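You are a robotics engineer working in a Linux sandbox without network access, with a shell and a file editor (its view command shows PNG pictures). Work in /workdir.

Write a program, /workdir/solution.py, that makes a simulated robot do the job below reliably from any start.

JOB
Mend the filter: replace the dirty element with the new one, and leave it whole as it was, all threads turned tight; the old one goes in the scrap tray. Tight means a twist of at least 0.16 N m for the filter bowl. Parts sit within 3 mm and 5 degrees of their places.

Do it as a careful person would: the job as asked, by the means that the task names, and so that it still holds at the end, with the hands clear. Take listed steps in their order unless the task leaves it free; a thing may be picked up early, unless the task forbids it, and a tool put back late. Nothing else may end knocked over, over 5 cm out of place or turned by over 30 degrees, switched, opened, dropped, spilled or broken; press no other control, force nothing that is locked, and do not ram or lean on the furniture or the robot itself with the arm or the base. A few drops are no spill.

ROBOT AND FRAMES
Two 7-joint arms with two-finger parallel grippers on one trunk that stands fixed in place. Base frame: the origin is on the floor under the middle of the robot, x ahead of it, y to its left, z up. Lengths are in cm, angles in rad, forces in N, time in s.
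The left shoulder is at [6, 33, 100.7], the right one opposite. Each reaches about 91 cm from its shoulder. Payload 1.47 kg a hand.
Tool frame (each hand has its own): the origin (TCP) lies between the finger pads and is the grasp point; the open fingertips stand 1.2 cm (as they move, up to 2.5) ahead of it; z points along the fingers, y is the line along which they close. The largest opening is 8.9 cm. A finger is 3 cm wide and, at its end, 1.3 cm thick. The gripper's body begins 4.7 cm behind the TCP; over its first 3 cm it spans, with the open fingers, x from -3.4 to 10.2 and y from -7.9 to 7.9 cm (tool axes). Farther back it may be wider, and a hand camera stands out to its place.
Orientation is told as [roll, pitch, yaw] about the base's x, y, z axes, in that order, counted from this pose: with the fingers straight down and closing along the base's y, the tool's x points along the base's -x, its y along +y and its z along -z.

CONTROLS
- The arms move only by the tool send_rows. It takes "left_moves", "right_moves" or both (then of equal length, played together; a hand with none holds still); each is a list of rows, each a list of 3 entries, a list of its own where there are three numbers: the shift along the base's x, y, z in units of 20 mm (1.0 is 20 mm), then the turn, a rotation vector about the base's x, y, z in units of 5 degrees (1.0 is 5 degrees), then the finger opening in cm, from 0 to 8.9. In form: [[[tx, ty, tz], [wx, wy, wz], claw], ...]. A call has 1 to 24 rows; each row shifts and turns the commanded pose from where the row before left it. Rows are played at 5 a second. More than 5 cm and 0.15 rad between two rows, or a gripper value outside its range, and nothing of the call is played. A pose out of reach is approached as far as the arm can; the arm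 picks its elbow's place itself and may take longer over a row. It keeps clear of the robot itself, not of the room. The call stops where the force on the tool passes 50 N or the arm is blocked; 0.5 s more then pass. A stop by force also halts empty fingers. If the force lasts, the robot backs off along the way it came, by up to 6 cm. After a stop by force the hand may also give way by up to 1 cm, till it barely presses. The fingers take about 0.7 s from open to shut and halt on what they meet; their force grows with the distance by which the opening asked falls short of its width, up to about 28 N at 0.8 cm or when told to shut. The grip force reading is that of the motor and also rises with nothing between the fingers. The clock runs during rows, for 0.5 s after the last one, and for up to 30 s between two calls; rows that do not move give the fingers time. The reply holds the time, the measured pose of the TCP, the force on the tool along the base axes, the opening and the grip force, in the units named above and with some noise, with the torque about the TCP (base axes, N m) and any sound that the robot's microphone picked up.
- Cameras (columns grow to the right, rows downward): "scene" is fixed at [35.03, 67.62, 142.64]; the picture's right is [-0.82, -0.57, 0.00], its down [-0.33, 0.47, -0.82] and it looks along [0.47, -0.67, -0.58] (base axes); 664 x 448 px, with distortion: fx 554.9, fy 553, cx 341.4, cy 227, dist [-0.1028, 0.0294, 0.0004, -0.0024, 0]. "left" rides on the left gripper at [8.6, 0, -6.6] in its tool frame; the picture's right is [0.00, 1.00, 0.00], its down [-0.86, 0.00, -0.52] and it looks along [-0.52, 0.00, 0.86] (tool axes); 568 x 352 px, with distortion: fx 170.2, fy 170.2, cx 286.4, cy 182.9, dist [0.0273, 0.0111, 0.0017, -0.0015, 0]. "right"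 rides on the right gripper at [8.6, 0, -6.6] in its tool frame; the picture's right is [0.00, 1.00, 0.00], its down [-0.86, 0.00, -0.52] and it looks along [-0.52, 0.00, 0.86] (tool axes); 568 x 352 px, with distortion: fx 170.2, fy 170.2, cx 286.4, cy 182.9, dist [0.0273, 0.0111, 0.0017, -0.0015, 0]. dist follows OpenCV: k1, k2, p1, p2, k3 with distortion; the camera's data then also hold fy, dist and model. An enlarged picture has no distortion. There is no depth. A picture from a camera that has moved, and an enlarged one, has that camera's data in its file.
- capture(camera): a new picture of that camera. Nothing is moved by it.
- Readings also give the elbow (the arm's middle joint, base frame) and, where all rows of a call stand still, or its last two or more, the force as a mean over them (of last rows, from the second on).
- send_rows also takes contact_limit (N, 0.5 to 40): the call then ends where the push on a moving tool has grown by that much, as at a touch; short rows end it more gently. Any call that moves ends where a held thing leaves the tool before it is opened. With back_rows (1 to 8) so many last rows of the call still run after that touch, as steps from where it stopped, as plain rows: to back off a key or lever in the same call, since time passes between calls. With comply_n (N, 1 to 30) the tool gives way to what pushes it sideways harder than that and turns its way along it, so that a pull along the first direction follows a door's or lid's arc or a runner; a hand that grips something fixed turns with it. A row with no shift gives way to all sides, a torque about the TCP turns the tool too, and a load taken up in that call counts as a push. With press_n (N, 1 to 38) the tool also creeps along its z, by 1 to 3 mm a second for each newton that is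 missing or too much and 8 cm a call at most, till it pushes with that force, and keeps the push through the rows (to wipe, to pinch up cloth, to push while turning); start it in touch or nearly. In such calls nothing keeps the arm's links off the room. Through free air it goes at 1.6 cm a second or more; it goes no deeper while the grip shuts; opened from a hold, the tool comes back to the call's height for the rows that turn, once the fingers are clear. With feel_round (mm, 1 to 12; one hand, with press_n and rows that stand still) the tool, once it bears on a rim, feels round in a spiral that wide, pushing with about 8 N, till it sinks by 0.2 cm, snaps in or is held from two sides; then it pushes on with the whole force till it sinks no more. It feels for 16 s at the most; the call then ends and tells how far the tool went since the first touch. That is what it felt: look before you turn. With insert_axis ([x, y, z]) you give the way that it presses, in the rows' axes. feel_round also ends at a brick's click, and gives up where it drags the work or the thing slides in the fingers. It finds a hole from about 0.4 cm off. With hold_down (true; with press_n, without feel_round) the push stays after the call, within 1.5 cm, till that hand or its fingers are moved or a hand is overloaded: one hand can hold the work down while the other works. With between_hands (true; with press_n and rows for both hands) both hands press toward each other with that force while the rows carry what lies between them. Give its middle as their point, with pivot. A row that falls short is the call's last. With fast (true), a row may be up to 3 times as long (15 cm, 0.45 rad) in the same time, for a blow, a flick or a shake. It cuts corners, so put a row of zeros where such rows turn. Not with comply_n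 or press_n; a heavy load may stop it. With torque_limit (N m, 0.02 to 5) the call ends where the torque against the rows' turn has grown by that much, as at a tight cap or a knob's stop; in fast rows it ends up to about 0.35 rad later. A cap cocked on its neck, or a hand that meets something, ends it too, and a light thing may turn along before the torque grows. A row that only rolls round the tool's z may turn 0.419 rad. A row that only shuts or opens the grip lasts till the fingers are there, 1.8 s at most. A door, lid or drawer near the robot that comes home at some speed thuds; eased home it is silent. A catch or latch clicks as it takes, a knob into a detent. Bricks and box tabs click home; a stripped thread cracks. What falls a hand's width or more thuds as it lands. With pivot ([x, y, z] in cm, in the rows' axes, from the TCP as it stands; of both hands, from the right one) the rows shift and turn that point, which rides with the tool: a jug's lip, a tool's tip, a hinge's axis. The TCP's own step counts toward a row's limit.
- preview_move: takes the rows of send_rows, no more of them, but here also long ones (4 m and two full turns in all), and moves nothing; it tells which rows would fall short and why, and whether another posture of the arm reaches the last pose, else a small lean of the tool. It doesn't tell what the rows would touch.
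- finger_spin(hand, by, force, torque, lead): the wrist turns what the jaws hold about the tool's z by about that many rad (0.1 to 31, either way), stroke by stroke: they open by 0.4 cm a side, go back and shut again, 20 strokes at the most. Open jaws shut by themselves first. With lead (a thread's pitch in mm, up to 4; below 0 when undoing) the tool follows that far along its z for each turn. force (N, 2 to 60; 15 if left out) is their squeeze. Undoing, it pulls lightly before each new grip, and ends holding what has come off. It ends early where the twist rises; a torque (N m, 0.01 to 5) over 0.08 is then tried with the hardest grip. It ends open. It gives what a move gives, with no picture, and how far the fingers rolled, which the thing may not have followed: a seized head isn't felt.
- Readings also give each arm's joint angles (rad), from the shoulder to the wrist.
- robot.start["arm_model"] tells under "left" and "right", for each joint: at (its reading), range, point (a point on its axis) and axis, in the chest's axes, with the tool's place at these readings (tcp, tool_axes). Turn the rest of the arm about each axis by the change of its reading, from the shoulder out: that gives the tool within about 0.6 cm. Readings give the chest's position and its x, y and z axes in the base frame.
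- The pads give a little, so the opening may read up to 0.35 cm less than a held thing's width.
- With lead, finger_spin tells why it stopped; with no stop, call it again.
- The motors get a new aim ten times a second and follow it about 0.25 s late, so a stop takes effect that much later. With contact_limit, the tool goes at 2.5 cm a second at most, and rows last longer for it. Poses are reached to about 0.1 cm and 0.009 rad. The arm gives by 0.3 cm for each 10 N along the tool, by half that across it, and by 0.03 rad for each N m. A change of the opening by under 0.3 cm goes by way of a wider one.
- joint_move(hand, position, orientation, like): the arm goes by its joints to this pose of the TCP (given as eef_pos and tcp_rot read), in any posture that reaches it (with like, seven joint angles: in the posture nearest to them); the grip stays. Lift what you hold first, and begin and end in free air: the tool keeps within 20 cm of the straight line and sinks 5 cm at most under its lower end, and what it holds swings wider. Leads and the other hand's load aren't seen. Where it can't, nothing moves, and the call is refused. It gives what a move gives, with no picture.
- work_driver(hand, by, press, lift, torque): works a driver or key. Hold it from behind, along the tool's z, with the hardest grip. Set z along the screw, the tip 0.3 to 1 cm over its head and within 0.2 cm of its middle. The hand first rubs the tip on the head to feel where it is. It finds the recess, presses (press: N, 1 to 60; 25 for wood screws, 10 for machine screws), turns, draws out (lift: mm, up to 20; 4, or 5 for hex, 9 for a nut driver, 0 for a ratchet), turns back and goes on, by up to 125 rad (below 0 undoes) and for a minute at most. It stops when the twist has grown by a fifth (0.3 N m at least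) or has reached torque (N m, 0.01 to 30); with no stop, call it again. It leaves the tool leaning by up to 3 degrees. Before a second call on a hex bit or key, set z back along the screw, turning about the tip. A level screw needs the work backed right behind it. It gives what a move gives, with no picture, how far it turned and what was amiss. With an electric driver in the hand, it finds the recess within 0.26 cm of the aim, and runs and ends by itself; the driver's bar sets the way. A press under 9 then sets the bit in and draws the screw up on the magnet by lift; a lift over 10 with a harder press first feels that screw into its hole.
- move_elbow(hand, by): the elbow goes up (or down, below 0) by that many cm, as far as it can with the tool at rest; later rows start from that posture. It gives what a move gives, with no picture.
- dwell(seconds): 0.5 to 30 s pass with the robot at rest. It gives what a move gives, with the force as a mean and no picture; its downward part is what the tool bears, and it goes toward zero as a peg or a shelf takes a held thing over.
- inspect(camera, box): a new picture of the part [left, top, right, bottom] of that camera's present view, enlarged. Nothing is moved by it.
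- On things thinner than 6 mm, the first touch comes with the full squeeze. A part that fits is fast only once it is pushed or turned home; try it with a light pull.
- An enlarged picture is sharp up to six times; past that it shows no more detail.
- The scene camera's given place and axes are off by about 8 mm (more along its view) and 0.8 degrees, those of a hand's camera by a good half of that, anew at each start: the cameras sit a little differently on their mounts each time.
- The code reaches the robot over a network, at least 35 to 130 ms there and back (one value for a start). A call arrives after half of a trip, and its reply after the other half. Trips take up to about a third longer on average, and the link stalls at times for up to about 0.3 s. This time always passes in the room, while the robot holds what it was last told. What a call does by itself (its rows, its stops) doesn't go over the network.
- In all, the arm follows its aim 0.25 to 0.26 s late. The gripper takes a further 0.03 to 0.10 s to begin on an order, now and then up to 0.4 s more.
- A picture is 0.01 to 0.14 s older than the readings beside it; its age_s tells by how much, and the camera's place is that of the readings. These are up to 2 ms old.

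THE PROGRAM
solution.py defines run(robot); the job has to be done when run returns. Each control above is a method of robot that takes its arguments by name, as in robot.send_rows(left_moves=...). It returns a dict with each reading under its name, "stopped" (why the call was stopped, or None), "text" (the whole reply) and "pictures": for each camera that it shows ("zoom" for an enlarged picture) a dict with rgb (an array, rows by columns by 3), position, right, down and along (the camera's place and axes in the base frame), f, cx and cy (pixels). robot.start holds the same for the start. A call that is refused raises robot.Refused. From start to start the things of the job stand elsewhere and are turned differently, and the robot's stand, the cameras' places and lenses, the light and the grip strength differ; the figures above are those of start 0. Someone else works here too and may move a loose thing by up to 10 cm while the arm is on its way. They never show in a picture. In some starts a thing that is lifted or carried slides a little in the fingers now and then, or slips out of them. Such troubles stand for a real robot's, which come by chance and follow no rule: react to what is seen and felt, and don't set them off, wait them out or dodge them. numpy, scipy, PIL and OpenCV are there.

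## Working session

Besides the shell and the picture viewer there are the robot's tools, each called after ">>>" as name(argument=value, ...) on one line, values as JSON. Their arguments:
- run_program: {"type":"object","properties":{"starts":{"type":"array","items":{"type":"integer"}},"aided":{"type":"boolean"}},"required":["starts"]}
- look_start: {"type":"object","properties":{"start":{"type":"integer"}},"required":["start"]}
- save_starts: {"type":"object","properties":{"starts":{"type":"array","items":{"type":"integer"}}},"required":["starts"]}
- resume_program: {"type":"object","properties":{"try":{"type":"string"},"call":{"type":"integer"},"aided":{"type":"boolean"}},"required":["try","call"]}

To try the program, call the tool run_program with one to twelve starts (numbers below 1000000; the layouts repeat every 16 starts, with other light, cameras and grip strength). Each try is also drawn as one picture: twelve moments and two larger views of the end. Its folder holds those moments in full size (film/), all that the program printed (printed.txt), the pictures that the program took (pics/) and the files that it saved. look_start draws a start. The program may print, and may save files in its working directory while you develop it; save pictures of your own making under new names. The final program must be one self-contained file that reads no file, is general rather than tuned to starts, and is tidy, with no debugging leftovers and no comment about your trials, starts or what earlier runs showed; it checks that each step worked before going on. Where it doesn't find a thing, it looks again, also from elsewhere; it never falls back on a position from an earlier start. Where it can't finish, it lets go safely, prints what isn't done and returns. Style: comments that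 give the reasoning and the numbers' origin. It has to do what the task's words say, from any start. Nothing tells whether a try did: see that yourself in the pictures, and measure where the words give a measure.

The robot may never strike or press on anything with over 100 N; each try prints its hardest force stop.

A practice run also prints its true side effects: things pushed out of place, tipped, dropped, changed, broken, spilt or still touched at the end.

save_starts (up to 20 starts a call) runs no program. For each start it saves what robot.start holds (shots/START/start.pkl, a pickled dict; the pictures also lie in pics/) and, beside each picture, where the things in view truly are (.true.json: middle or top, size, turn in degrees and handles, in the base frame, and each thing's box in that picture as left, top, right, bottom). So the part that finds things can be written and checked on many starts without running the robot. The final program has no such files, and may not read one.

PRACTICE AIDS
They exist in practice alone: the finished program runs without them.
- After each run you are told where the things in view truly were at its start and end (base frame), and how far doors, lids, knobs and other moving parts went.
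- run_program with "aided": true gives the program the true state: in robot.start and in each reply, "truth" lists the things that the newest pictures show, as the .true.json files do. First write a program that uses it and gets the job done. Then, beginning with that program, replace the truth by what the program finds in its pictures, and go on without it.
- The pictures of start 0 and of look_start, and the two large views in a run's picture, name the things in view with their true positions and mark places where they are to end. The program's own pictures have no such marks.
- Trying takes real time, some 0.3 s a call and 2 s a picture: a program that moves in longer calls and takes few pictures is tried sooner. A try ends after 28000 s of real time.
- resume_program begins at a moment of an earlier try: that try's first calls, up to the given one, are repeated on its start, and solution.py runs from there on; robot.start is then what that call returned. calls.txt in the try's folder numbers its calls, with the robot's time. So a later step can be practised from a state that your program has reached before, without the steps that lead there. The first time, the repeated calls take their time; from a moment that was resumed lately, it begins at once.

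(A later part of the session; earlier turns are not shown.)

```bash
cd /workdir && cat src/f_job.py
```

```text
# ---------------------------------------------------------------------------
# The job
# ---------------------------------------------------------------------------

# The share of an outline that has to lie on edges: where the part is expected, and elsewhere.
# The card's print and the bench's edge can give up to a half by chance.
FOUND, FOUND_ANEW = 0.5, 0.63
STROKE = 5.0        # of the wrist's 6.1 rad of travel
TIGHT = 0.25        # well over the 0.16 N m asked, and just under the 0.3 of the fully squeezed seal
TRIES = 16


class Job:
    def __init__(self, robot):
        self.robot = robot
        self.hands = [Hand(robot, "left"), Hand(robot, "right")]
        self.active = None      # the hand that is over the bench; the other is at rest
        self.bench = None
        self.home = None        # the bowl's pose as it was found

    # Getting about

    def travel(self, hand, goal):
        """Bring the hand to the pose, with the other one out of its way."""
        if self.active not in (None, hand) or hand.cramped:
            self.park()
        self.active = hand
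        self.cross(hand, goal)

    def cross(self, hand, goal):
        """Up, across and down, at the lowest height that keeps 1.5 cm from everything."""
        start = hand.aim

        def at(height):
            return [Frame(at_height(end.origin, height), end.axes) for end in (start, goal)]

        def gap(height):
            points, held = hand_points(hand.opening if not hand.load else hand.width), None
            if hand.load:
                points, held = np.concatenate([points, part_points(*hand.load)]), hand.load.shape
            poses = [at(height)[0], *hand.way(*at(height), 2.0)]
            return min(1.5, self.bench.clearance(poses, points, held).min())

        height = max(start.origin[2], goal.origin[2])
        if self.bench and gap(height) < 1.5:
            height = max(height + np.arange(0, 20, 1.5), key=gap)
        for pose in (*at(height), goal):
            hand.move(pose)

    def park(self):
        """Take the working hand to rest, and undo the drift of its elbow."""
        hand = self.active
        self.cross(hand, hand.rest_pose(np.clip(hand.twist(), 1.2, TURN - 1.2)))
        hand.unfold()

    def nearest(self, point):
        return min(self.hands, key=lambda hand: norm(point - hand.shoulder))

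    def lookouts(self):
        """Hands and their poses for a look over all that the arms reach, at shoulder height."""
        for twist, ahead, inwards in ((None, 51, (13, 33)), (math.pi, 58, (33, 13, -8))):
            for hand in self.hands:
                for inward in inwards:
                    point = hand.shoulder + (ahead, -inward * np.sign(hand.shoulder[1]), 5)
                    yield hand, hand.pose(point, twist or hand.plain)

    def over(self, hand, shape, twist):
        """A pose for a look at where the part last was."""
        return hand.pose(at_height(middle(shape, self.bench.parts[shape]), self.bench.height + 20), twist)

    def headroom(self, hand, tool, shape):
        """How far the open hand has to rise from a grip to be 1.5 cm over the part."""
        top = part_points(shape, self.bench.parts[shape])[:, 2].max()
        return top + 1.5 - tool.place(hand_points(opening_for(shape)))[:, 2].min()

    # Finding things

    def spot(self, hand, shape, search=True):
        """Look for the part from where the hand is and note its pose; gives the view or None."""
        wide = hand.look()
        last = self.bench.parts.get(shape)
        for guess in self.bench.guesses(wide, shape) if search else [last]:
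            pose, free = self.bench.resting(shape, guess)
            view = hand.enlarge(wide, shape, pose)
            if view:
                pose, share = fit([view], shape, align(view, shape, pose, free), free)
                if (share > (FOUND if guess is last else FOUND_ANEW)
                        and has_colour(view, shape, pose) and self.bench.has_room(shape, pose)):
                    pose = (last or pose).moved_to(pose.origin, pose.z)
                    self.bench.parts[shape] = turned_to_fin(view, pose) if shape is BOWL and stands(pose) else pose
                    return view
        return None

    def find(self, hand, shape):
        """Look for the part: twice from here, as it may be moving, and then from elsewhere."""
        if self.spot(hand, shape) or self.spot(hand, shape):
            return
        places = [(hand, self.over(hand, shape, twist))
                  for twist in (hand.plain, math.pi) if shape in self.bench.parts]
        for hand, pose in itertools.chain(places, self.lookouts()):
            self.travel(hand, pose)
            if self.spot(hand, shape):
                return
        raise Failed(f"the {shape.name} was not found")

    def find_tray(self, hand):
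        """Look for the tray from here, and then from higher up."""
        above = at_height(self.bench.tray.origin, self.bench.height + 22)
        twists = [hand.twist(), hand.plain, math.pi]
        while not (tray := tray_in(hand.look(), [self.bench.height])):
            if not twists:
                raise Failed("the scrap tray was not found")
            self.travel(hand, hand.pose(above, twists.pop(0), 0.2))
        self.bench.tray = tray

    def calibrate(self, hand):
        """Fit the bowl's pose and the camera's place on the hand together.

        The bowl stands fast, so views from all sides tell the two apart; those with a lean
        do so for the height as well.
        """
        views, feet = [], []
        backward = hand.twist() > math.pi
        for twist, lean in ((LEAST_TWIST, 0.5), (1.7, 0.0), (math.pi, 0.5), (4.7, 0.0)):
            tool = hand.pose(middle(BOWL, self.bench.parts[BOWL]), TURN - twist if backward else twist, lean)
            # At 10 cm from its middle, the fingertips pass some 4 cm over the bowl.
            self.travel(hand, tool.shifted(-10 * tool.z))
            if view := self.spot(hand, BOWL):
                views.append(view)
                feet.append(self.bench.parts[BOWL].origin)
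        if len(views) < 3:
            raise Failed(f"the {hand.side} camera does not show the bowl from enough sides")
        # A first estimate: each view has the bowl off by the camera's shift, which turns with the hand.
        slopes = np.concatenate([np.hstack([np.eye(3), -view.told.axes]) for view in views])
        foot, shift = np.linalg.lstsq(slopes, np.concatenate(feet), rcond=None)[0].reshape(2, 3)
        hand.mount = upright(shift)
        pose = upright(foot, self.bench.parts[BOWL].yaw)
        self.bench.parts[BOWL], share = fit(views, BOWL, pose, play((1, 1, 1)), calibrate=True)
        if share < FOUND:
            raise Failed(f"the {hand.side} camera's views of the bowl do not agree")

    def survey(self):
        """Find the tray, the filter and the new element, and calibrate the cameras."""
        for hand in self.hands:
            hand.unfold()
        views, tray = [], None
        for hand, pose in self.lookouts():
            self.travel(hand, pose)
            views.append(hand.look())
            # The tray's size tells the bench's height to about 2 cm; a second view of the bench
            # fills in what the first has hidden.
            if len(views) > 1 and (tray := tray_in(views[-1], hand.shoulder[2] - np.arange(10, 45, 0.5))):
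                break
        if not tray:
            raise Failed("the scrap tray was not found")
        self.bench = Bench(tray)
        self.find(hand, BOWL)
        feet = []
        for hand in sorted(self.hands, key=lambda hand: hand is not self.active):
            self.calibrate(hand)
            feet.append(self.bench.parts[BOWL].origin)
        if norm(feet[0] - feet[1]) > 1.0:
            raise Failed("the two cameras do not agree on where the filter is")
        self.home = self.bench.parts[BOWL] = upright(np.mean(feet, 0), self.bench.parts[BOWL].yaw)
        self.bench.map(views)
        self.bench.parts[OLD] = upright(self.bench.seat(OLD))
        hand, pose = next(self.lookouts())
        self.travel(hand, pose)
        self.find(hand, NEW)

    # Picking up and setting down

    def pick_up(self, shape, goal):
        """Grip the part in a way that serves for the goal, or else for a spot on the way there.

        Where there is none, drag it toward the open.
        """
        for goal in (goal, self.bench.free_spot(shape)):
            if plan := self.cheapest(self.bench.best_grasp, shape, goal):
                self.take(shape, *plan)
                return
        plan = self.cheapest(self.bench.best_drag, shape)
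        if not plan or self.bench.on_filter(self.bench.parts[shape]):
            raise Failed(f"the {shape.name} is where the fingers cannot get at it")
        self.drag(shape, *plan)

    def cheapest(self, planner, *arguments):
        """The hand for which the planner finds the better way, and that way; None if neither has one."""
        options = [(hand, *planner(hand, *arguments)) for hand in self.hands]
        hand, cost, *way = min(options, key=lambda option: option[1] + 0.3 * (option[0] is not self.active))
        return (hand, *way) if cost < np.inf else None

    def drag(self, shape, hand, tool, shift):
        """Press lightly on the part with the shut fingertips, and draw it along."""
        hand.set_fingers(0.0)
        self.travel(hand, tool.shifted(UP * 2.5))
        if hand.probe(-4.0, limit=3):
            hand.play(hand.way(hand.aim, hand.aim.shifted(shift), 0.4), press_n=4, insert_axis=[0, 0, -1])
        hand.probe(10.0, limit=12, step=1.0)
        hand.set_fingers(opening_for(shape))
        self.find(hand, shape)

    def take(self, shape, hand, tool, pose):
        """Grip the part with the tool's pose planned for it, unless it is no longer there."""
        grip = pose.inverse() @ tool
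        rise = self.headroom(hand, tool, shape)
        hand.set_fingers(opening_for(shape))
        self.travel(hand, tool.shifted(UP * rise))
        self.bench.parts[shape] = pose
        self.find(hand, shape)
        seen = self.bench.parts[shape]
        if not same_place(shape, seen, pose, 1.0):
            return
        tool = pose.moved_to(seen.origin, seen.z) @ grip
        hand.move(tool.shifted(UP * rise))
        # Someone may move it even now, so feel the way down and look again before shutting.
        there = (not hand.probe(-rise, limit=5) and self.spot(hand, shape, search=False)
                 and same_place(shape, self.bench.parts[shape], seen, 0.5))
        if not (there and hand.grip(shape)):
            hand.set_fingers(opening_for(shape))
            hand.probe(tool.origin[2] + rise - hand.aim.origin[2], limit=10)
            return
        hand.take_on(shape, self.bench.parts[shape])
        # Nothing is forced: the part has to come away with a light pull.
        if hand.probe(2.0, limit=12):
            self.let_go(hand)
            raise Failed(f"the {shape.name} does not come away")

    def check_load(self, hand):
        """Measure how the part sits in the fingers, in which it may have slid."""
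        shape, held = hand.load
        wide = hand.look()
        pose = hand.tool @ held
        view = hand.enlarge(wide, shape, pose)
        if view:
            # The pads keep it centred and square, and its weight draws it downward.
            free = play((0.06, 0.06, 1.2), (0.005, 0.005, 0))
            pose, share = fit([view], shape, align(view, shape, pose, free), free)
            if share > FOUND:
                hand.load = Load(shape, hand.tool.inverse() @ pose)

    def hover(self, hand, goal):
        """Bring the load over the goal; gives the tool's pose for setting it down, or None."""
        tool = self.bench.best_put(hand, hand.load, goal)[1]
        if tool:
            self.travel(hand, tool.shifted(UP * goal.hover))
        return tool

    def put(self, hand, goal):
        """Set the load down by touch and let go; False if it does not get home and is still held."""
        shape = hand.load.shape
        tool = self.hover(hand, goal)
        if tool and self.bench.in_tray(goal.point):
            # The tray is loose, and may have been moved.
            self.find_tray(hand)
            goal = self.bench.in_scrap()
            tool = self.hover(hand, goal)
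        if not tool:
            return False
        self.check_load(hand)
        tool = set_down(tool, hand.load, goal.point)
        # Pause 1.2 cm over the seat's edge, to allow for a part that slides on the way.
        pause = goal.entry + 1.2
        hand.move(tool.shifted(UP * goal.hover))
        touched = hand.probe(pause - goal.hover)
        if not touched:
            if goal.entry:
                hand.creep_to(tool.shifted(UP * pause))
            touched = hand.probe(-pause - 1.0, step=0.25)

        def short():
            return hand.tool.origin[2] - set_down(hand.tool, hand.load, goal.point).origin[2]

        if touched and short() > goal.slack:
            self.check_load(hand)
        if touched and goal.slack < short() < goal.entry + 0.8:
            # It bears on the edge of its seat.
            hand.play([hand.aim] * 4, press_n=8, feel_round=5, insert_axis=[0, 0, -1])
        if touched and short() < goal.slack:
            self.let_go(hand)
            self.find(hand, shape)
            if self.bench.in_tray(goal.point):
                self.find_tray(self.active)
            return True
        hand.probe(tool.origin[2] + goal.hover - hand.aim.origin[2], limit=12)
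        self.bench.note_taken(goal.point)
        return False

    def let_go(self, hand):
        shape = hand.load.shape
        self.bench.parts[shape] = hand.tool @ hand.load.pose
        hand.set_fingers(opening_for(shape))
        hand.move(hand.aim.shifted(UP * self.headroom(hand, hand.aim, shape)))

    def carry(self, shape, where, arrived):
        """Bring the part to the goal that where() gives, until it is seen to have arrived."""
        for _ in range(TRIES):
            if self.active.load:
                # Where this grip does not serve, set the part on the bench and take a fresh one.
                if not self.put(self.active, where()):
                    self.put(self.active, self.bench.free_spot(shape))
            elif arrived(self.bench.parts[shape]):
                return
            else:
                self.pick_up(shape, where())
        raise Failed(f"the {shape.name} could not be put in its place")

    def recover(self):
        """After an upset, rise clear, straighten the arm out, and look for a part that was lost."""
        hand, lost = self.active, None
        if hand.load and not hand.holds():
            lost = hand.load.shape
            self.bench.parts[lost], hand.load = hand.tool @ hand.load.pose, None
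        elif hand.load and self.bench.on_filter(hand.tool @ hand.load.pose) and self.is_low(hand):
            self.let_go(hand)
        if not hand.load:
            hand.set_fingers(max(hand.opening, hand.width + 1))
        hand.probe(8.0, limit=12, step=1.0)
        if not lost:
            self.park()
            return
        hand.set_fingers(OPEN)
        self.find(hand, lost)
        # It may have struck the other parts on the bench.
        for shape, pose in list(self.bench.parts.items()):
            if not (shape is lost or self.bench.in_tray(pose.origin) or self.bench.on_filter(pose)):
                self.travel(self.active, self.over(self.active, shape, self.active.plain))
                self.find(self.active, shape)

    def is_low(self, hand):
        """Whether the load is down on the filter, where it may be fast."""
        return (hand.tool @ hand.load.pose).origin[2] < self.bench.seat(hand.load.shape)[2] + 1.0

    def persist(self, step):
        """Do the step, going on after each upset from the state that it left."""
        for _ in range(TRIES):
            try:
                return step()
            except Upset as upset:
                print(upset)
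                self.recover()
        raise Failed("it was upset again and again")

    # The thread

    def grip_bowl(self, hand, twist):
        """Take a fresh grip on the bowl where it stands on the filter, squarely on its axis."""
        pose = hand.tool @ hand.load.pose if hand.load else self.bench.parts[BOWL]
        self.bench.parts[BOWL] = pose = pose.moved_to(at_height(self.home.origin, pose.origin[2]), UP)
        tool = hand.pose(pose.origin + UP * BOWL.holds[0], twist)
        if hand.load:
            hand.set_fingers(2 * BOWL.radius + 1.2)
            hand.roll(twist - hand.twist(), step=0.38)
        else:
            rise = self.headroom(hand, tool, BOWL)
            self.travel(hand, tool.shifted(UP * rise))
            hand.set_fingers(opening_for(BOWL))
            if hand.probe(-rise, limit=5):
                raise Upset("the fingers do not get round the bowl")
        hand.creep_to(tool)
        if not hand.grip(BOWL):
            hand.set_fingers(opening_for(BOWL))
            raise Upset("the fingers do not hold the bowl")
        hand.take_on(BOWL, pose)

    def wind(self, hand, angle, **options):
        """Turn the bowl (above 0 undoes it), stroke by stroke; True if the twist stopped that."""
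        way = np.sign(angle)
        while abs(angle) > 1e-3:
            travel = STROKE / 2 + way * (math.pi - hand.twist())
            if not hand.load or travel < min(abs(angle), 0.5):
                self.grip_bowl(hand, math.pi - way * STROKE / 2)
                travel = STROKE
            stroke = way * min(abs(angle), travel)
            if hand.roll(stroke, stroke / TURN * PITCH, **options):
                return True
            angle -= stroke
        return False

    def unscrew(self):
        """Undo the bowl until a light pull lifts it; ends with the bowl in the hand."""
        hand = self.nearest(self.home.origin)
        angle = THREAD_TURNS * TURN + 0.8
        for _ in range(4):
            if self.wind(hand, angle, torque_limit=1.5):
                raise Failed("the bowl does not turn")
            height = hand.aim.origin[2]
            if not hand.probe(1.5, limit=10, step=0.3):
                return
            hand.move(Frame(at_height(hand.aim.origin, height), hand.aim.axes))
            angle = TURN
        raise Failed("the bowl does not come off its thread")

    def screw_on(self):
        """Screw the bowl down from the start of its thread; True if it ends tight and home."""
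        hand = self.nearest(self.home.origin)
        # The seal is squeezed over the last 0.55 rad, by 0.5 N m a rad; then comes a hard stop.
        # So wind briskly only till short of that, and go on in ever smaller steps.
        self.wind(hand, 0.7 - THREAD_TURNS * TURN, torque_limit=0.25)
        twist, left = hand.twist_felt(), 1.5 * TURN
        while twist < TIGHT and left > 0:
            step = np.clip(1.3 * (TIGHT - twist) + 0.015, 0, 0.25)
            self.wind(hand, -step)
            twist, left = hand.twist_felt(), left - step
        self.let_go(hand)
        self.find(hand, BOWL)
        print(f"the bowl was turned down with {twist:.2f} N m")
        return twist >= TIGHT and self.is_home(BOWL, self.bench.parts[BOWL])

    # The steps

    def is_home(self, shape, pose):
        return norm(pose.origin - self.bench.seat(shape)) < 0.3 and pose.z[2] > math.cos(math.radians(5))

    def take_bowl_off(self):
        if not self.active.load and self.bench.on_filter(self.bench.parts[BOWL]):
            self.unscrew()
        self.carry(BOWL, lambda: self.bench.free_spot(BOWL),
                   lambda pose: stands(pose) and self.bench.gap_round(BOWL, pose) > 2.0)

    def scrap_old_element(self):
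        self.carry(OLD, self.bench.in_scrap, lambda pose: self.bench.in_tray(middle(OLD, pose)))

    def fit_new_element(self):
        entry = SPIGOT_TOP - BOSS_TOP
        goal = Goal(self.bench.seat(NEW), entry + 2.5, slack=entry / 2, lean=0.65, entry=entry)
        self.carry(NEW, lambda: goal, lambda pose: self.is_home(NEW, pose))

    def put_bowl_on(self):
        if not self.bench.on_filter(self.bench.parts[BOWL]):
            # A bowl that has slipped may hang askew on the element, or may have knocked it off.
            self.take_bowl_off()
            self.find(self.active, NEW)
            self.fit_new_element()
        start = self.bench.seat(BOWL) + UP * THREAD_TURNS * PITCH
        entry = self.bench.seat(NEW)[2] - start[2]
        # The thread takes wherever it is begun, and the bowl is tight 0.08 rad short of whole
        # turns from there; so it is put on pointing nearly as it was found.
        goal = Goal(start, entry + NEW.length + 2.5, lean=0.65, entry=entry, yaw=self.home.yaw - 0.08)
        for attempt in range(3):
            if attempt:
                self.unscrew()
            self.carry(BOWL, lambda: goal, self.bench.on_filter)
            if self.screw_on():
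                return
        raise Failed("the bowl does not go tight on its thread")

    def withdraw(self):
        """Set down what is still held, and take the hands away."""
        hand = self.active
        if hand is None:
            return
        if hand.load:
            hand.probe(self.bench.height - hand.aim.origin[2])
            self.let_go(hand)
        self.park()


def run(robot):
    job = Job(robot)
    steps = [("find the parts", job.survey),
             ("take the bowl off", job.take_bowl_off),
             ("put the dirty element in the scrap tray", job.scrap_old_element),
             ("fit the new element", job.fit_new_element),
             ("screw the bowl on tight", job.put_bowl_on)]
    try:
        while steps:
            job.persist(steps[0][1])
            print("done:", steps.pop(0)[0])
    except (Failed, Upset, robot.Refused) as reason:
        print(f"stopped, as {reason}. Not done: {'; '.join(name for name, _ in steps)}")
    try:
        job.withdraw()
    except (Upset, robot.Refused) as reason:
        print(f"the hands are not clear, as {reason}")
```

```bash
cd /workdir && cat fpar.py fault.py tail.py; echo ------; cat sumr.py ctx.sh after.sh lg.sh ed.py offb.py; ls runs | tail -30; cp -r src src_024
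```

```text
SEED=1;NDROP=3;PD=[.2,.25,.25,.3]

# ======== development: forced drops ========
import traceback as _tb
_F = {}
def FAULT(spy, name, k):
    if not _F:
        rng = np.random.default_rng(int(spy.start['pictures']['scene']['rgb'].astype(np.int64).sum()) + SEED)
        steps = rng.choice(['take_bowl_off', 'scrap_old_element', 'fit_new_element', 'put_bowl_on'], NDROP, replace=False, p=PD)
        _F.update(plan={s: int(rng.integers(1, 22)) for s in steps}, rng=rng)
        print('FAULTS', _F['plan'], file=spy.log)
    if name != 'send_rows' or not spy.job or not spy.job.active or not spy.job.active.load: return
    st = [f.name for f in _tb.extract_stack()]
    step = next((s for s in st if s in ('take_bowl_off', 'scrap_old_element', 'fit_new_element', 'put_bowl_on')), None)
    if step not in _F['plan'] or 'put' not in st or 'press_n' in k: return
    hand = spy.job.active; key = hand.side + '_moves'; rows = [list(r) for r in k[key]]
    if _F['plan'][step] >= len(rows):
        _F['plan'][step] -= len(rows); return
    i = min(_F['plan'].pop(step), 19)
    rows = rows[:i + 2]; rows += [[[0, 0, 0], [0, 0, 0], 0.0]] * (i + 5 - len(rows))
    rows = [[r[0], r[1], hand.width + 0.8 if i <= j < i + 2 else 0.0] for j, r in enumerate(rows)]
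    print('DROP', step, 'row', i, 'of', len(k[key]), st[-4:-2], file=spy.log)
    return {key: rows[:24]}

# ======== development wrapper (not part of the final program) ========
import sys, pickle, time, traceback
_run = run
_TN = {'bowl': 'filter bowl', 'new element': 'element', 'dirty element': 'dirty element'}
FAULT = globals().get('FAULT')
class _Spy:
    def __init__(s, robot, log):
        s.r, s.log, s.start, s.Refused, s.T, s.clock, s.job, s.n = robot, log, robot.start, robot.Refused, {}, 0, None, 0
        s.upd(robot.start)
    def upd(s, r):
        for t in r.get('truth', []): s.T[t['name']] = t
        s.clock = r.get('clock', s.clock)
    def __getattr__(s, name):
        def call(**k):
            if FAULT: k = FAULT(s, name, k) or k
            r = getattr(s.r, name)(**k); s.upd(r); s.n += 1
            if name in ('send_rows', 'joint_move'):
                side = k.get('hand') or ('left' if 'left_moves' in k else 'right')
                extra = [x for x in r['text'].split('\n') if not x.startswith(('clock', 'left_', 'right_', 'chest', 'left joints allow', 'right joints allow', 'stops so far', 'stopped in'))]
                who = [f.name for f in traceback.extract_stack()[:-1] if f.name not in ('play', '<module>', 'run', 'call')][-3:]
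                print(s.n, s.clock, side[0], '/'.join(who), len(k.get(side + '_moves', [])), r[side + '_eef_pos'], r[side + '_tcp_rot'], 'F', r[side + '_contact_force'], 'Tz', r[side + '_torque'][2], 'w', r[side + '_grip_width'], 'q', [r[side + '_joint angles'][i] for i in (0, 4, 5, 6)], ('STOP ' + r['stopped'][:110]) if r['stopped'] else '', ('>> ' + ' | '.join(extra)[:300]) if extra else '', file=s.log)
            return r
        return call
def run(robot):
    global fit, print
    log = open('log.txt', 'w'); spy = _Spy(robot, log); D = []
    _fit = fit; _print = print
    def print(*a, **k):
        _print(*a, **k)
        if 'file' not in k: _print('PRINT', *a, file=log)
    def fit(views, shape, pose, free, calibrate=False):
        out, share = _fit(views, shape, pose, free, calibrate)
        t = spy.T.get(_TN[shape.name]); who = traceback.extract_stack()[-2].name
        err = np.round(middle(shape, out) - t['centre'], 2).tolist() if t else None
        print('   FIT', len(D), who, shape.name, views[0].hand.side, 'share %.2f' % share, np.round(middle(shape, out), 2).tolist(), 'tilt %.1f' % math.degrees(math.acos(min(1, out.z[2]))), 'err', err, t and (t['tilt'], t['yaw']), ('mount', np.round(views[0].hand.mount.origin, 2).tolist()) if calibrate else '', file=log)
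        v = views[-1]
        if who == 'check_load' and t: print('      INHAND true', np.round((np.array(t['centre']) - v.tool.origin) @ v.tool.axes, 2).tolist(), 'was', np.round((middle(shape, v.tool @ v.hand.load.pose) - v.tool.origin) @ v.tool.axes, 2).tolist(), 'tool tilt %.1f' % math.degrees(math.acos(min(1, -v.tool.z[2]))), file=log)
        D.append(dict(who=who, shape=shape.name, side=v.hand.side, pic=v.picture, tool=tuple(v.tool), w=v.opening, mount=tuple(v.hand.mount), guess=tuple(pose), free=free, pose=tuple(out), share=share, truth=t, clock=spy.clock))
        return out, share
    _look = Hand.look
    def look(self):
        v = _look(self)
        D.append(dict(who='look', side=self.side, pic=v.picture, tool=tuple(v.tool), w=v.opening, mount=tuple(self.mount), all=dict(spy.T), clock=spy.clock))
        return v
    Hand.look = look
    _felt = Hand.twist_felt
    def felt(self):
        t = _felt(self); print('   TWIST %.3f' % t, spy.T.get('filter bowl'), file=log); return t
    Hand.twist_felt = felt
    _init = Job.__init__
    def init(self, r): _init(self, r); spy.job = self
    Job.__init__ = init
    try:
        _run(spy)
    except Exception:
        traceback.print_exc(file=sys.stdout); traceback.print_exc(file=log)
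    pickle.dump(D, open('data.pkl', 'wb')); log.close()
------
import sys,re,glob,numpy as np
# one line per run: what the log says
for f in sorted(sum([glob.glob(a) for a in sys.argv[1:]],[]),key=lambda f:(f[:8],int(f.split('start')[-1]))):
    L=open(f+'/log.txt').read().split('\n')
    sh={};err=[];sl=[];odd=[];q0=0;q6=0;F=0;Tz=0
    for l in L:
        m=re.match(r'\s+FIT \d+ (\w+) (bowl|new element|dirty element) (\w+) share ([\d.]+) .* err (\[.*?\]|None)',l)
        if m:
            sh.setdefault(m[1][:3],[]).append(float(m[4]))
        m=re.match(r'\s+INHAND true (\[.*?\]) was (\[.*?\])',l)
        if m:
            d=np.subtract(eval(m[1]),eval(m[2]))
            if np.linalg.norm(d)>.3: sl.append(d.round(1).tolist())
        m=re.match(r'(\d+) [\d.]+ \w (\S+) .* F (\[.*?\]) Tz (\S+) .* q (\[.*?\])(.*)',l)
        if m:
            q=eval(m[5]);q0=max(q0,abs(q[0]));q6=max(q6,abs(q[3]));F=max(F,np.linalg.norm(eval(m[3])));Tz=max(Tz,abs(float(m[4])))
            if '>>' in m[6] and 'STOP' not in m[6]: odd.append(m[1]+':'+m[6].strip()[:50])
            if 'STOP' in m[6] and not m[2].endswith('put/probe'): odd.append(m[1]+':'+m[2].split('/',1)[-1]+' '+m[6].split('): ')[-1][:30])
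        if l.startswith('PRINT') and 'done:' not in l[:12] and 'turned down' not in l: odd.append(l[6:90])
    s=np.array(sh.get('spo',[0]))
    print(f[5:],'spots',len(s),'miss',(s<=.5).sum(),'lowest hit %.2f'%s[s>.5].min(initial=9),'top miss %.2f'%s[s<=.5].max(initial=0),'load',sh.get('che'),'slid',sl,'q0 %.1f q6 %.2f F %.0f Tz %.2f'%(q0,q6,F,Tz),odd)
#!/bin/bash
# ctx.sh DIR pattern nth before after [width] : context, without low-share fits
n=$(grep -n -- "$2" $1/log.txt | sed -n ${3}p | cut -d: -f1)
(sed -n "1,${n}p" $1/log.txt | grep -v "share 0\.[0-3]" | tail -$4; sed -n "$((n+1)),\$p" $1/log.txt | grep -v "share 0\.[0-3]" | head -$5) | sed -e 's/stopped in row \([0-9]*\) (\(left\|right\) hand): /r\1 /' -e 's/the force on the tool changed by as much as was asked.*/touch/' -e 's/, /,/g' -e 's/ Tz \S* / /' -e 's/approached as far as the arm can//' -e 's/the commanded pose is now the measured one//'| cut -c1-${6:-230}
#!/bin/bash
# after.sh DIR nth-drop lines [minshare digit]
awk -v n=$2 '/has left the fingers/{c++} c>=n' $1/log.txt | sed -e 's/stopped in row \([0-9]*\) (\(left\|right\) hand): /r\1 /' -e 's/the force on the tool changed by as much as was asked.*/touch/' -e 's/, /,/g' -e 's/ F \[.*\] Tz \S* / /' | cut -c1-${5:-170} | grep -v "share 0\.[0-${4:-3}]" | head -$3
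#!/bin/bash
# compact log view: lg.sh dir from to
sed -n "${2:-1},${3:-9999}p" $1/log.txt | sed -e 's/stopped in row \([0-9]*\) (\(left\|right\) hand): /r\1 /' -e 's/the force on the tool changed by as much as was asked.*/touch/' -e 's/, /,/g' | cut -c1-${4:-200}
def sub(f,*pairs):
    f='/workdir/'+f;s=open(f).read()
    for a,b in pairs:
        assert s.count(a)==1,(f,s.count(a),a)
        s=s.replace(a,b)
    open(f,'w').write(s)
from t3 import *
import time
def load(dirn):
    """offline bench from the run's first looks"""
    D=pickle.load(open(dirn+'/data.pkl','rb'))
    cal=[i for i,d in enumerate(D) if d['who']=='calibrate']
    mounts={D[i]['side']:D[i]['mount'] for i in cal}
    first=next(i for i,d in enumerate(D) if d['who']=='spot')
    views=[]
    for d in D[:first-1]:
        v=vw(d);v.hand.mount=Frame(*mounts[d['side']]);views.append(v)
    foot=np.mean([D[i]['pose'][0] for i in cal],0)
    b=Bench(tray_in(views[-1],[foot[2]-BOWL_SEAT]))
    b.parts[BOWL]=upright(foot);b.map(views);b.parts[OLD]=upright(b.seat(OLD))
    n=next(d for d in D if d['who']=='spot' and d['shape']=='new element' and d['share']>.6)
    b.parts[NEW]=Frame(*n['pose'])
    return D,b
class FR:
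    def __init__(s):
        s.start=pickle.load(open(sorted(glob.glob('shots/*/start.pkl'))[0],'rb'))
def hands():
    r=FR();H=[Hand(r,'left'),Hand(r,'right')]
    for h in H: h.aim=h.tool=h.rest_pose(h.plain)
    return H
021_start39
021_start43
021_start45
021_start46
021_start47
022_start38
023_start16
023_start32
023_start33
023_start38
023_start40
023_start41
023_start42
023_start44
023_start46
023_start47
023_start48
023_start49
024_start16
024_start17
024_start18
024_start19
024_start20
024_start21
024_start22
024_start23
024_start24
024_start25
024_start26
024_start27
```

```bash
cd /workdir && python3 sumr.py 'runs/024*' | cut -c1-220; cat t19.py
```

```text
024_start16 spots 80 miss 48 lowest hit 0.60 top miss 0.44 load [0.79, 0.81, 0.99, 0.8] slid [] q0 1.1 q6 2.75 F 5 Tz 0.31 ['the bowl has left the fingers', 'the dirty element has left the fingers', 'the bowl has left th
024_start17 spots 32 miss 1 lowest hit 0.68 top miss 0.02 load [0.84, 0.96, 0.94, 0.96, 0.88] slid [[-0.1, 0.1, 0.3], [12.6, 3.5, 13.2]] q0 1.1 q6 2.80 F 6 Tz 0.26 ['the dirty element has left the fingers', 'the new elem
024_start18 spots 31 miss 3 lowest hit 0.62 top miss 0.30 load [0.81, 0.81, 1.0, 0.83] slid [[-0.1, 0.0, 0.5], [0.1, 0.1, 0.4]] q0 1.1 q6 2.98 F 30 Tz 0.25 ['the bowl has left the fingers', '157:>> heard: thud', 'the new
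024_start19 spots 172 miss 159 lowest hit 0.55 top miss 0.48 load None slid [] q0 1.0 q6 2.78 F 4 Tz 0.06 ['87:>> heard: thud, thud, thud', 'the bowl has left the fingers', 'stopped, as the bowl was not found. Not done: 
024_start20 spots 75 miss 35 lowest hit 0.60 top miss 0.43 load [0.93, 0.94, 0.96, 0.95, 0.9, 0.76] slid [[-0.1, -0.0, 0.3], [-0.0, -0.0, 0.5]] q0 2.1 q6 2.98 F 5 Tz 0.25 ['the bowl has left the fingers', 'the new elemen
024_start21 spots 1000 miss 808 lowest hit 0.51 top miss 0.50 load [0.79] slid [] q0 1.1 q6 2.75 F 22 Tz 0.21 ['the left hand did not get where it was sent', '121:cross/move the held thing left the tool; ', 'the dirty el
024_start22 spots 51 miss 26 lowest hit 0.52 top miss 0.49 load [0.81, 0.99, 0.71, 0.39, 0.38, 0.28, 0.45, 0.33, 0.37, 0.33, 0.38] slid [[0.2, 0.0, 5.0], [0.3, 0.1, 4.9], [0.3, 0.0, 4.9], [0.2, 0.1, 4.9], [0.3, 0.1, 4.9]
024_start23 spots 26 miss 7 lowest hit 0.62 top miss 0.30 load [0.91] slid [] q0 1.7 q6 2.85 F 6 Tz 0.05 ['98:>> heard: thud', 'the bowl has left the fingers', 'the dirty element has left the fingers', '175:>> right hand
024_start24 spots 26 miss 2 lowest hit 0.68 top miss 0.24 load [0.82, 0.86, 0.96, 0.8, 0.82, 0.7] slid [[0.1, 0.1, 0.3], [0.0, 0.0, 0.4], [-0.1, -0.1, 1.4]] q0 2.1 q6 2.81 F 5 Tz 0.77 ['the bowl has left the fingers', 't
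024_start25 spots 34 miss 6 lowest hit 0.65 top miss 0.21 load [0.83, 0.8, 0.86, 0.83] slid [[-0.2, 0.1, 0.3]] q0 1.1 q6 2.85 F 7 Tz 0.33 ['the dirty element has left the fingers', '148:>> heard: thud', 'the new element 
024_start26 spots 21 miss 4 lowest hit 0.68 top miss 0.19 load [0.79] slid [[-0.1, -0.0, 1.1]] q0 1.1 q6 2.75 F 6 Tz 0.06 ['the dirty element has left the fingers', 'stopped, as the dirty element is where the fingers can
024_start27 spots 97 miss 67 lowest hit 0.53 top miss 0.50 load [0.52, 0.79, 0.71, 0.91, 0.91, 0.11, 0.2, 0.14, 0.12, 0.09, 0.09, 0.07, 0.09, 0.16, 0.13, 0.11, 0.06, 0.1, 0.09, 0.17, 0.06, 0.09, 0.12, 0.18, 0.08, 0.09, 0
from offb import *
D,b=load('runs/024_start26');H=hands()
b.parts[OLD]=Frame(*D[38]['pose']);b.parts[BOWL]=Frame(*D[40]['pose'])
print(b.parts[OLD],b.tray)
for h in H: print(b.best_drag(h,OLD))
print(b.gap_round(OLD,b.parts[OLD]))
```

```bash
cd /workdir && d=runs/024_start21; ls $d; cat $d/printed.txt | head -20; ./after.sh $d 1 70 4 200
```

```text
calls.txt
data.pkl
film
film.png
log.txt
pics
printed.txt
solution.py
done: find the parts
done: take the bowl off
the left hand did not get where it was sent
the dirty element has left the fingers
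stopped, as the dirty element could not be put in its place. Not done: put the dirty element in the scrap tray; fit the new element; screw the bowl on tight
PRINT the dirty element has left the fingers
122 201.2 l persist/recover/set_fingers 3 [54.26,3.05,105.88] [-0.004,0.0,-0.127] w 1.0 q [0.454,-0.038,1.452,-2.69]  
123 205.1 l persist/recover/probe 8 [54.34,3.08,113.83] [-0.004,0.0,-0.127] w 1.0 q [0.466,-0.054,1.731,-2.686]  
124 206.9 l persist/recover/set_fingers 3 [54.33,3.08,113.86] [-0.004,0.0,-0.127] w 8.88 q [0.466,-0.054,1.731,-2.686]  
   FIT 34 spot dirty element left share 0.94 [73.44,13.6,76.52] tilt 0.1 err [53.14,18.3,70.42] (90,-111.0) 
   FIT 48 spot dirty element left share 0.93 [73.45,13.6,76.51] tilt 0.1 err [53.15,18.3,70.41] (90,-111.0) 
155 226.9 l travel/cross/move 1 [54.33,3.08,113.86] [-0.004,0.0,-0.16] w 8.88 q [0.463,-0.056,1.731,-2.717]  
156 228.7 l travel/cross/move 5 [54.19,3.07,93.91] [0.0,-0.005,-0.162] w 8.88 q [0.417,-0.063,1.117,-2.705]  
   FIT 62 spot dirty element left share 0.98 [72.93,13.44,77.07] tilt 1.5 err [52.63,18.14,70.97] (90,-111.0) 
174 241.8 l travel/cross/move 3 [54.25,3.01,105.81] [-0.002,-0.006,-0.162] w 8.88 q [0.412,-0.059,1.445,-2.71]  
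175 247.1 l travel/cross/move 20 [54.24,3.14,106.11] [0.0,-0.003,2.58] w 8.88 q [0.668,0.047,1.468,-0.037]  
176 248.5 l travel/cross/move 3 [54.11,3.04,94.11] [0.0,-0.005,2.58] w 8.88 q [0.665,0.047,1.136,-0.037]  
   FIT 78 spot dirty element left share 0.95 [73.51,13.61,76.6] tilt 0.2 err [53.21,18.31,70.5] (90,-111.0) 
   FIT 89 spot dirty element left share 0.57 [73.7,14.08,78.48] tilt 140.1 err [53.4,18.78,72.38] (90,-111.0) 
194 263.6 l travel/cross/move 5 [54.11,3.03,111.81] [0.0,-0.005,2.58] w 8.88 q [0.677,0.063,1.658,-0.04]  
195 268.3 l travel/cross/move 20 [56.97,20.43,111.79] [-0.001,-0.009,0.153] w 8.88 q [0.257,0.002,1.564,-2.747]  
196 269.3 l travel/cross/move 2 [56.94,20.57,105.93] [0.0,-0.005,0.148] w 8.88 q [0.25,-0.002,1.393,-2.754]  
   FIT 94 spot dirty element left share 0.95 [73.33,13.57,76.7] tilt 0.3 err [53.03,18.27,70.6] (90,-111.0) 
208 279.3 l travel/cross/move 2 [57.06,20.51,110.35] [0.0,-0.005,0.148] w 8.88 q [0.246,-0.002,1.525,-2.754]  
209 281.2 l travel/cross/move 6 [57.14,-0.25,110.47] [-0.002,0.0,-0.175] w 8.88 q [0.532,-0.049,1.733,-2.719]  
210 282.4 l travel/cross/move 2 [57.0,-0.06,105.56] [-0.002,0.0,-0.173] w 8.88 q [0.511,-0.045,1.529,-2.716]  
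   FIT 104 spot dirty element left share 0.96 [73.51,13.63,76.44] tilt 0.1 err [53.21,18.33,70.34] (90,-111.0) 
228 297.0 l park/cross/move 2 [57.04,-0.07,111.53] [-0.002,-0.002,-0.173] w 8.88 q [0.527,-0.059,1.777,-2.716]  
229 300.2 l park/cross/move 13 [42.0,32.8,111.66] [-0.002,-0.003,1.206] w 8.88 q [0.218,-0.065,1.534,-1.866]  
230 301.2 l park/cross/move 2 [41.93,32.73,105.66] [0.0,-0.003,1.204] w 8.88 q [0.216,-0.072,1.368,-1.861]  
231 303.0 l travel/park/unfold 0 [42.02,33.05,105.71] [0.0,-0.004,0.398] w 8.88 q [0.18,-0.061,1.367,-2.686]  
232 305.4 r travel/cross/move 5 [56.97,-19.96,105.76] [0.002,0.003,-0.155] w 8.87 q [0.314,0.016,1.4,-2.747]  
   FIT 120 spot dirty element right share 0.95 [73.54,13.66,76.65] tilt 0.2 err [53.24,18.36,70.55] (90,-111.0) 
   FIT 129 spot dirty element right share 0.53 [59.18,-21.93,78.78] tilt 160.4 err [38.88,-17.23,72.68] (90,-111.0) 
250 318.5 r travel/cross/move 2 [57.07,-20.08,111.66] [0.002,0.003,-0.155] w 8.87 q [0.305,0.017,1.581,-2.749]  
251 320.9 r travel/cross/move 5 [57.01,-0.07,111.97] [0.004,-0.004,0.171] w 8.87 q [0.531,-0.056,1.792,-2.719]  
252 321.9 r travel/cross/move 2 [57.14,0.07,105.9] [0.002,-0.002,0.171] w 8.87 q [0.504,-0.051,1.541,-2.712]  
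   FIT 136 spot dirty element right share 0.97 [73.63,13.65,76.42] tilt 0.3 err [53.33,18.35,70.32] (90,-111.0) 
   FIT 138 spot dirty element right share 0.99 [73.93,13.83,75.98] tilt 0.9 err [53.63,18.53,69.88] (90,-111.0) 
270 341.4 r park/cross/move 2 [56.92,-0.04,111.71] [0.004,-0.004,0.173] w 8.87 q [0.52,-0.065,1.773,-2.714]  
271 345.4 r park/cross/move 13 [42.02,-32.99,111.77] [0.005,-0.002,-1.201] w 8.87 q [0.229,-0.068,1.534,-1.871]  
272 346.5 r park/cross/move 2 [42.08,-32.93,105.71] [0.0,0.0,-1.201] w 8.87 q [0.227,-0.075,1.37,-1.868]  
273 348.2 r travel/park/unfold 0 [42.03,-32.91,105.68] [0.0,-0.002,-0.396] w 8.87 q [0.19,-0.063,1.368,-2.684]  
274 350.7 l travel/cross/move 2 [42.07,33.11,111.58] [-0.002,-0.006,0.399] w 8.88 q [0.188,-0.058,1.529,-2.686]  
275 355.4 l travel/cross/move 20 [63.99,0.11,111.82] [-0.002,0.183,2.623] w 8.88 q [0.51,-0.016,1.607,0.002]  
276 356.4 l travel/cross/move 2 [64.04,0.1,105.84] [0.002,0.066,2.621] w 8.88 q [0.508,-0.016,1.655,0.0]  
   FIT 152 spot dirty element left share 0.94 [73.44,13.49,76.82] tilt 0.5 err [53.14,18.19,70.72] (90,-111.0) 
   FIT 163 spot dirty element left share 0.60 [73.99,2.1,79.85] tilt 87.5 err [53.69,6.8,73.75] (90,-111.0) 
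   FIT 164 spot dirty element left share 0.51 [78.04,9.23,77.22] tilt 157.5 err [57.74,13.93,71.12] (90,-111.0) 
294 383.4 l travel/cross/move 5 [63.89,19.89,105.86] [0.005,0.0,2.92] w 8.88 q [0.267,0.035,1.504,-0.017]  
   FIT 168 spot dirty element left share 0.92 [73.49,13.55,76.46] tilt 0.1 err [53.19,18.25,70.36] (90,-111.0) 
   FIT 181 spot dirty element left share 0.65 [74.04,4.25,78.44] tilt 89.2 err [53.74,8.95,72.34] (90,-111.0) 
312 406.9 l travel/cross/move 20 [60.36,15.24,105.7] [-0.002,-0.003,0.08] w 8.88 q [0.047,-0.117,1.456,-2.674]  
313 408.2 l travel/cross/move 3 [60.39,15.36,93.89] [-0.002,0.0,0.084] w 8.88 q [0.028,-0.134,1.133,-2.656]  
   FIT 183 spot bowl left share 0.94 [60.49,15.1,78.43] tilt 0.0 err [-0.11,0.1,-0.07] (0,-33.0) 
317 411.7 l travel/cross/move 4 [73.18,13.61,93.89] [-0.012,-0.019,0.113] w 8.88 q [0.178,-0.229,1.487,-2.676]  
318 412.5 l travel/cross/move 1 [73.17,13.61,93.87] [-0.012,-0.021,0.113] w 8.88 q [0.178,-0.229,1.484,-2.674]  
   FIT 185 spot new element left share 0.96 [73.5,13.55,76.36] tilt 0.0 err [-0.0,0.15,-0.14] (0,-32.0) 
322 419.1 l pick_up/drag/set_fingers 3 [73.14,13.57,93.89] [-0.008,-0.028,0.122] w 0.01 q [0.176,-0.232,1.464,-2.662]  
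323 422.9 l travel/cross/move 15 [73.33,3.26,94.03] [-0.26,0.154,1.66] w 0.01 q [0.374,-0.052,0.965,-1.023]  
324 424.2 l travel/cross/move 3 [73.38,3.41,84.98] [-0.26,0.147,1.658] w 0.01 q [0.393,-0.033,0.768,-1.033]  
325 426.5 l pick_up/drag/probe 8 [73.27,3.37,80.98] [-0.26,0.147,1.658] w 0.01 q [0.393,-0.038,0.686,-1.028]  
326 431.1 l pick_up/drag/probe 10 [73.28,3.29,90.85] [-0.26,0.147,1.658] w 0.01 q [0.387,-0.042,0.892,-1.028]  
327 432.7 l pick_up/drag/set_fingers 3 [73.29,3.29,90.86] [-0.26,0.147,1.658] w 4.89 q [0.387,-0.042,0.892,-1.028]  
   FIT 187 spot dirty element left share 0.59 [73.9,3.2,78.06] tilt 91.1 err [53.6,7.9,71.96] (90,-111.0) 
331 438.7 r pick_up/drag/set_fingers 3 [42.05,-32.93,105.69] [0.0,-0.002,-0.398] w 0.01 q [0.19,-0.063,1.368,-2.683]  
332 440.3 l park/cross/move 4 [73.28,3.4,105.63] [-0.267,0.15,1.658] w 4.89 q [0.394,-0.045,1.351,-1.037]  
333 443.2 l park/cross/move 11 [41.8,33.05,105.78] [0.002,0.002,2.093] w 4.89 q [0.148,-0.049,1.372,-1.004]  
334 445.9 l travel/park/unfold 0 [41.98,33.05,105.69] [0.0,0.0,0.401] w 4.89 q [0.169,-0.056,1.37,-2.688]  
335 449.3 r travel/cross/move 13 [73.26,4.12,105.64] [0.215,-0.36,-0.059] w 0.01 q [0.49,-0.044,1.241,-2.606]  
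336 451.3 r travel/cross/move 6 [73.35,4.0,84.48] [0.155,-0.26,-0.04] w 0.01 q [0.464,-0.073,0.876,-2.59]  
337 453.5 r pick_up/drag/probe 8 [73.32,4.08,80.6] [0.155,-0.26,-0.04] w 0.01 q [0.464,-0.082,0.803,-2.585]  
338 458.1 r pick_up/drag/probe 10 [73.36,4.1,90.58] [0.155,-0.26,-0.038] w 0.01 q [0.461,-0.089,1.021,-2.587]  
339 459.7 r pick_up/drag/set_fingers 3 [73.36,4.1,90.57] [0.155,-0.26,-0.04] w 4.99 q [0.461,-0.089,1.021,-2.587]  
   FIT 190 spot dirty element right share 0.97 [73.59,13.57,76.48] tilt 0.3 err [53.29,18.27,70.38] (90,-111.0) 
```

```bash
cd /workdir && d=runs/024_start22; cat $d/printed.txt | head -20; grep -n "DROP\|FAULTS" $d/log.txt; ./ctx.sh $d "check_load new element" 1 12 40 200
```

```text
done: find the parts
the bowl has left the fingers
done: take the bowl off
the dirty element has left the fingers
done: put the dirty element in the scrap tray
done: fit the new element
the left hand did not get where it was sent
stopped, as the bowl could not be put in its place. Not done: screw the bowl on tight
1:FAULTS {np.str_('put_bowl_on'): 15, np.str_('scrap_old_element'): 10, np.str_('take_bowl_off'): 15}
74:DROP take_bowl_off row 2 of 10 ['probe', 'play']
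97:DROP scrap_old_element row 0 of 2 ['move', 'play']
180:DROP put_bowl_on row 4 of 13 ['probe', 'play']
140 233.6 l travel/cross/move 24 [70.64,14.06,94.09] [0.002,-0.003,-2.834] F [-0.3,-0.2,0.3] w 4.88 q [0.565,0.436,1.442,0.414]  
141 236.4 l travel/cross/move 11 [70.55,13.87,93.98] [0.004,-0.007,-1.314] F [-0.4,-1.1,0.6] w 4.88 q [0.667,0.614,1.47,1.869]  
142 237.8 l travel/cross/move 3 [70.6,13.89,82.36] [0.0,-0.005,-1.316] F [-0.7,0.6,0.3] w 4.88 q [0.726,0.695,1.225,1.799]  
   FIT 41 spot new element left share 0.94 [70.57,14.17,76.63] tilt 0.0 err [-0.03,0.17,0.13] (0,18.0) 
146 240.3 l pick_up/take/move 1 [70.55,13.96,82.6] [0.002,-0.007,-1.316] F [-0.6,-0.5,0.1] w 4.88 q [0.726,0.693,1.227,1.798]  
147 243.1 l pick_up/take/probe 11 [70.57,14.14,77.5] [0.002,-0.005,-1.316] F [-0.7,0.3,-0.2] w 4.88 q [0.716,0.719,1.136,1.78]  
   FIT 43 spot new element left share 0.97 [70.61,14.15,76.59] tilt 0.0 err [0.01,0.15,0.09] (0,18.0) 
151 246.5 l take/grip/set_fingers 3 [70.57,14.15,77.49] [0.002,-0.005,-1.316] F [-0.9,0.2,0.2] w 3.08 q [0.716,0.719,1.134,1.78]  
152 247.9 l pick_up/take/probe 4 [70.59,14.15,79.58] [0.002,-0.005,-1.316] F [-0.9,0.1,0.8] w 3.08 q [0.731,0.73,1.178,1.778]  
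153 249.4 l travel/cross/move 4 [70.58,14.09,87.16] [0.0,-0.005,-1.316] F [-0.6,1.0,-0.7] w 3.08 q [0.719,0.663,1.318,1.817]  
154 251.1 l travel/cross/move 5 [68.6,3.87,86.99] [0.0,-0.011,-1.578] F [0.2,0.0,-0.3] w 3.08 q [0.77,0.621,1.356,1.756]  
   FIT 45 check_load new element left share 0.99 [68.59,3.83,86.04] tilt 0.2 err [-0.01,0.03,0.04] (0,3.0) 
      INHAND true [-0.04,0.0,0.99] was [-0.0,0.0,0.9] tool tilt 0.6
158 253.7 l carry/put/move 1 [68.59,3.88,87.06] [0.0,-0.011,-1.578] F [-0.4,-0.2,-0.2] w 3.08 q [0.768,0.621,1.358,1.756]  
159 254.9 l carry/put/probe 3 [68.52,3.88,85.84] [0.0,-0.011,-1.578] F [0.0,-0.9,0.3] w 3.08 q [0.777,0.625,1.328,1.749]  
160 256.1 l carry/put/creep_to 3 [68.47,4.09,85.72] [0.0,-0.011,-1.578] F [-0.2,0.2,-0.3] w 3.08 q [0.796,0.66,1.332,1.731]  
161 259.6 l carry/put/probe 16 [68.52,4.07,82.99] [0.0,-0.011,-1.578] F [-0.3,0.4,-0.2] w 3.08 q [0.798,0.668,1.278,1.723] STOP r14 touch
162 261.0 l put/let_go/set_fingers 3 [68.52,4.07,82.99] [0.0,-0.011,-1.578] F [-0.5,0.3,-0.1] w 4.87 q [0.798,0.668,1.278,1.723]  
163 262.2 l put/let_go/move 2 [68.43,4.23,87.98] [0.003,-0.012,-1.587] F [0.0,0.5,-0.1] w 4.87 q [0.785,0.634,1.365,1.735]  
   FIT 47 spot new element left share 0.98 [68.51,3.96,82.0] tilt 0.2 err [0.01,0.06,-0.0] (0,3.0) 
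PRINT done: fit the new element
   FIT 49 spot new element left share 0.97 [68.51,3.96,81.99] tilt 0.1 err [0.01,0.06,-0.01] (0,3.0) 
170 269.8 l pick_up/take/set_fingers 3 [68.44,4.21,88.02] [0.003,-0.012,-1.587] F [-0.1,0.1,0.3] w 7.22 q [0.784,0.634,1.365,1.735]  
171 273.0 l travel/cross/move 12 [59.33,13.83,88.27] [0.003,-0.003,3.133] F [0.8,-0.2,0.3] w 7.22 q [0.887,0.337,1.023,0.115]  
172 273.8 l travel/cross/move 1 [59.45,13.84,86.29] [0.002,-0.004,3.136] F [-0.6,0.0,0.2] w 7.22 q [0.873,0.356,0.983,0.106]  
   FIT 52 spot bowl left share 0.45 [65.55,15.18,78.6] tilt 0.0 err [0.15,0.08,0.1] (0,-81.0) 
   FIT 57 spot bowl left share 0.41 [68.29,16.15,76.49] tilt 90.0 err [2.89,1.05,-2.01] (0,-81.0) 
   FIT 58 spot bowl left share 0.49 [47.8,29.47,76.87] tilt 90.0 err [-17.6,14.37,-1.63] (0,-81.0) 
   FIT 61 spot bowl left share 0.42 [62.32,-6.99,78.48] tilt 163.6 err [-3.08,-22.09,-0.02] (0,-81.0) 
   FIT 66 spot bowl left share 0.45 [65.55,15.18,78.61] tilt 0.0 err [0.15,0.08,0.11] (0,-81.0) 
   FIT 72 spot bowl left share 0.49 [47.8,29.47,76.87] tilt 90.0 err [-17.6,14.37,-1.63] (0,-81.0) 
   FIT 75 spot bowl left share 0.43 [62.32,-7.0,78.48] tilt 163.7 err [-3.08,-22.1,-0.02] (0,-81.0) 
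   FIT 76 spot bowl left share 0.52 [68.2,7.26,85.22] tilt 40.2 err [2.8,-7.84,6.72] (0,-81.0) 
   FIT 77 spot bowl left share 0.40 [66.68,3.69,82.29] tilt 32.6 err [1.28,-11.41,3.79] (0,-81.0) 
203 293.1 l travel/cross/move 2 [59.63,13.8,94.24] [0.002,-0.004,3.136] F [0.2,0.4,-0.1] w 7.22 q [0.878,0.278,1.166,0.159]  
204 298.4 l travel/cross/move 23 [59.44,13.74,94.04] [0.003,-0.005,0.047] F [0.3,-0.3,1.1] w 7.22 q [0.511,0.066,1.121,-2.791]  
   FIT 80 spot bowl left share 0.85 [65.33,15.2,78.65] tilt 0.0 err [-0.07,0.1,0.15] (0,-81.0) 
209 304.2 l pick_up/take/set_fingers 3 [59.48,13.81,93.98] [0.003,-0.005,0.049] F [0.0,-0.1,0.1] w 7.22 q [0.511,0.068,1.121,-2.791]  
210 309.0 l travel/cross/move 20 [65.34,15.29,93.99] [0.007,-0.005,2.871] F [0.1,-0.9,-0.4] w 7.22 q [0.738,0.386,1.279,-0.197]  
211 310.0 l travel/cross/move 2 [65.35,15.23,86.48] [0.007,-0.005,2.869] F [-1.1,0.0,0.4] w 7.22 q [0.73,0.421,1.105,-0.225]  
   FIT 82 spot bowl left share 0.81 [65.49,15.15,78.64] tilt 0.0 err [0.09,0.05,0.14] (0,-81.0) 
215 312.7 l pick_up/take/move 1 [65.49,15.19,86.26] [0.005,-0.005,2.87] F [0.5,0.1,0.2] w 7.22 q [0.726,0.422,1.103,-0.223]  
216 316.4 l pick_up/take/probe 15 [65.32,15.23,79.2] [0.005,-0.005,2.87] F [-0.6,0.1,-1.0] w 7.22 q [0.719,0.492,0.965,-0.267]  
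   FIT 84 spot bowl left share 0.85 [65.48,15.16,78.6] tilt 0.0 err [0.08,0.06,0.1] (0,-81.0) 
220 319.7 l take/grip/set_fingers 3 [65.34,15.22,79.23] [0.007,-0.003,2.878] F [0.7,0.7,-0.7] w 5.18 q [0.719,0.494,0.965,-0.26]  
221 321.1 l pick_up/take/probe 4 [65.45,15.18,81.19] [0.007,-0.003,2.878] F [0.3,0.2,-1.7] w 5.18 q [0.723,0.473,1.002,-0.248]  
222 322.9 l travel/cross/move 5 [65.43,15.27,92.01] [0.007,-0.005,2.88] F [0.6,-0.1,-0.4] w 5.18 q [0.723,0.377,1.227,-0.187]  
223 324.5 l travel/cross/move 5 [68.24,4.09,91.97] [0.002,-0.005,2.625] F [0.6,-0.1,-0.6] w 5.18 q [0.651,0.398,1.442,-0.23]  
   FIT 86 check_load bowl left share 0.71 [68.4,4.01,91.41] tilt 0.4 err [0.1,0.01,0.21] (0,-95.0) 
      INHAND true [0.11,-0.02,0.75] was [0.15,0.0,0.63] tool tilt 0.4
227 327.1 l carry/put/move 1 [68.2,4.04,91.96] [0.005,-0.005,2.623] F [0.2,0.2,-0.6] w 5.18 q [0.653,0.4,1.438,-0.232]  
DROP put_bowl_on row 4 of 13 ['probe','play']
```

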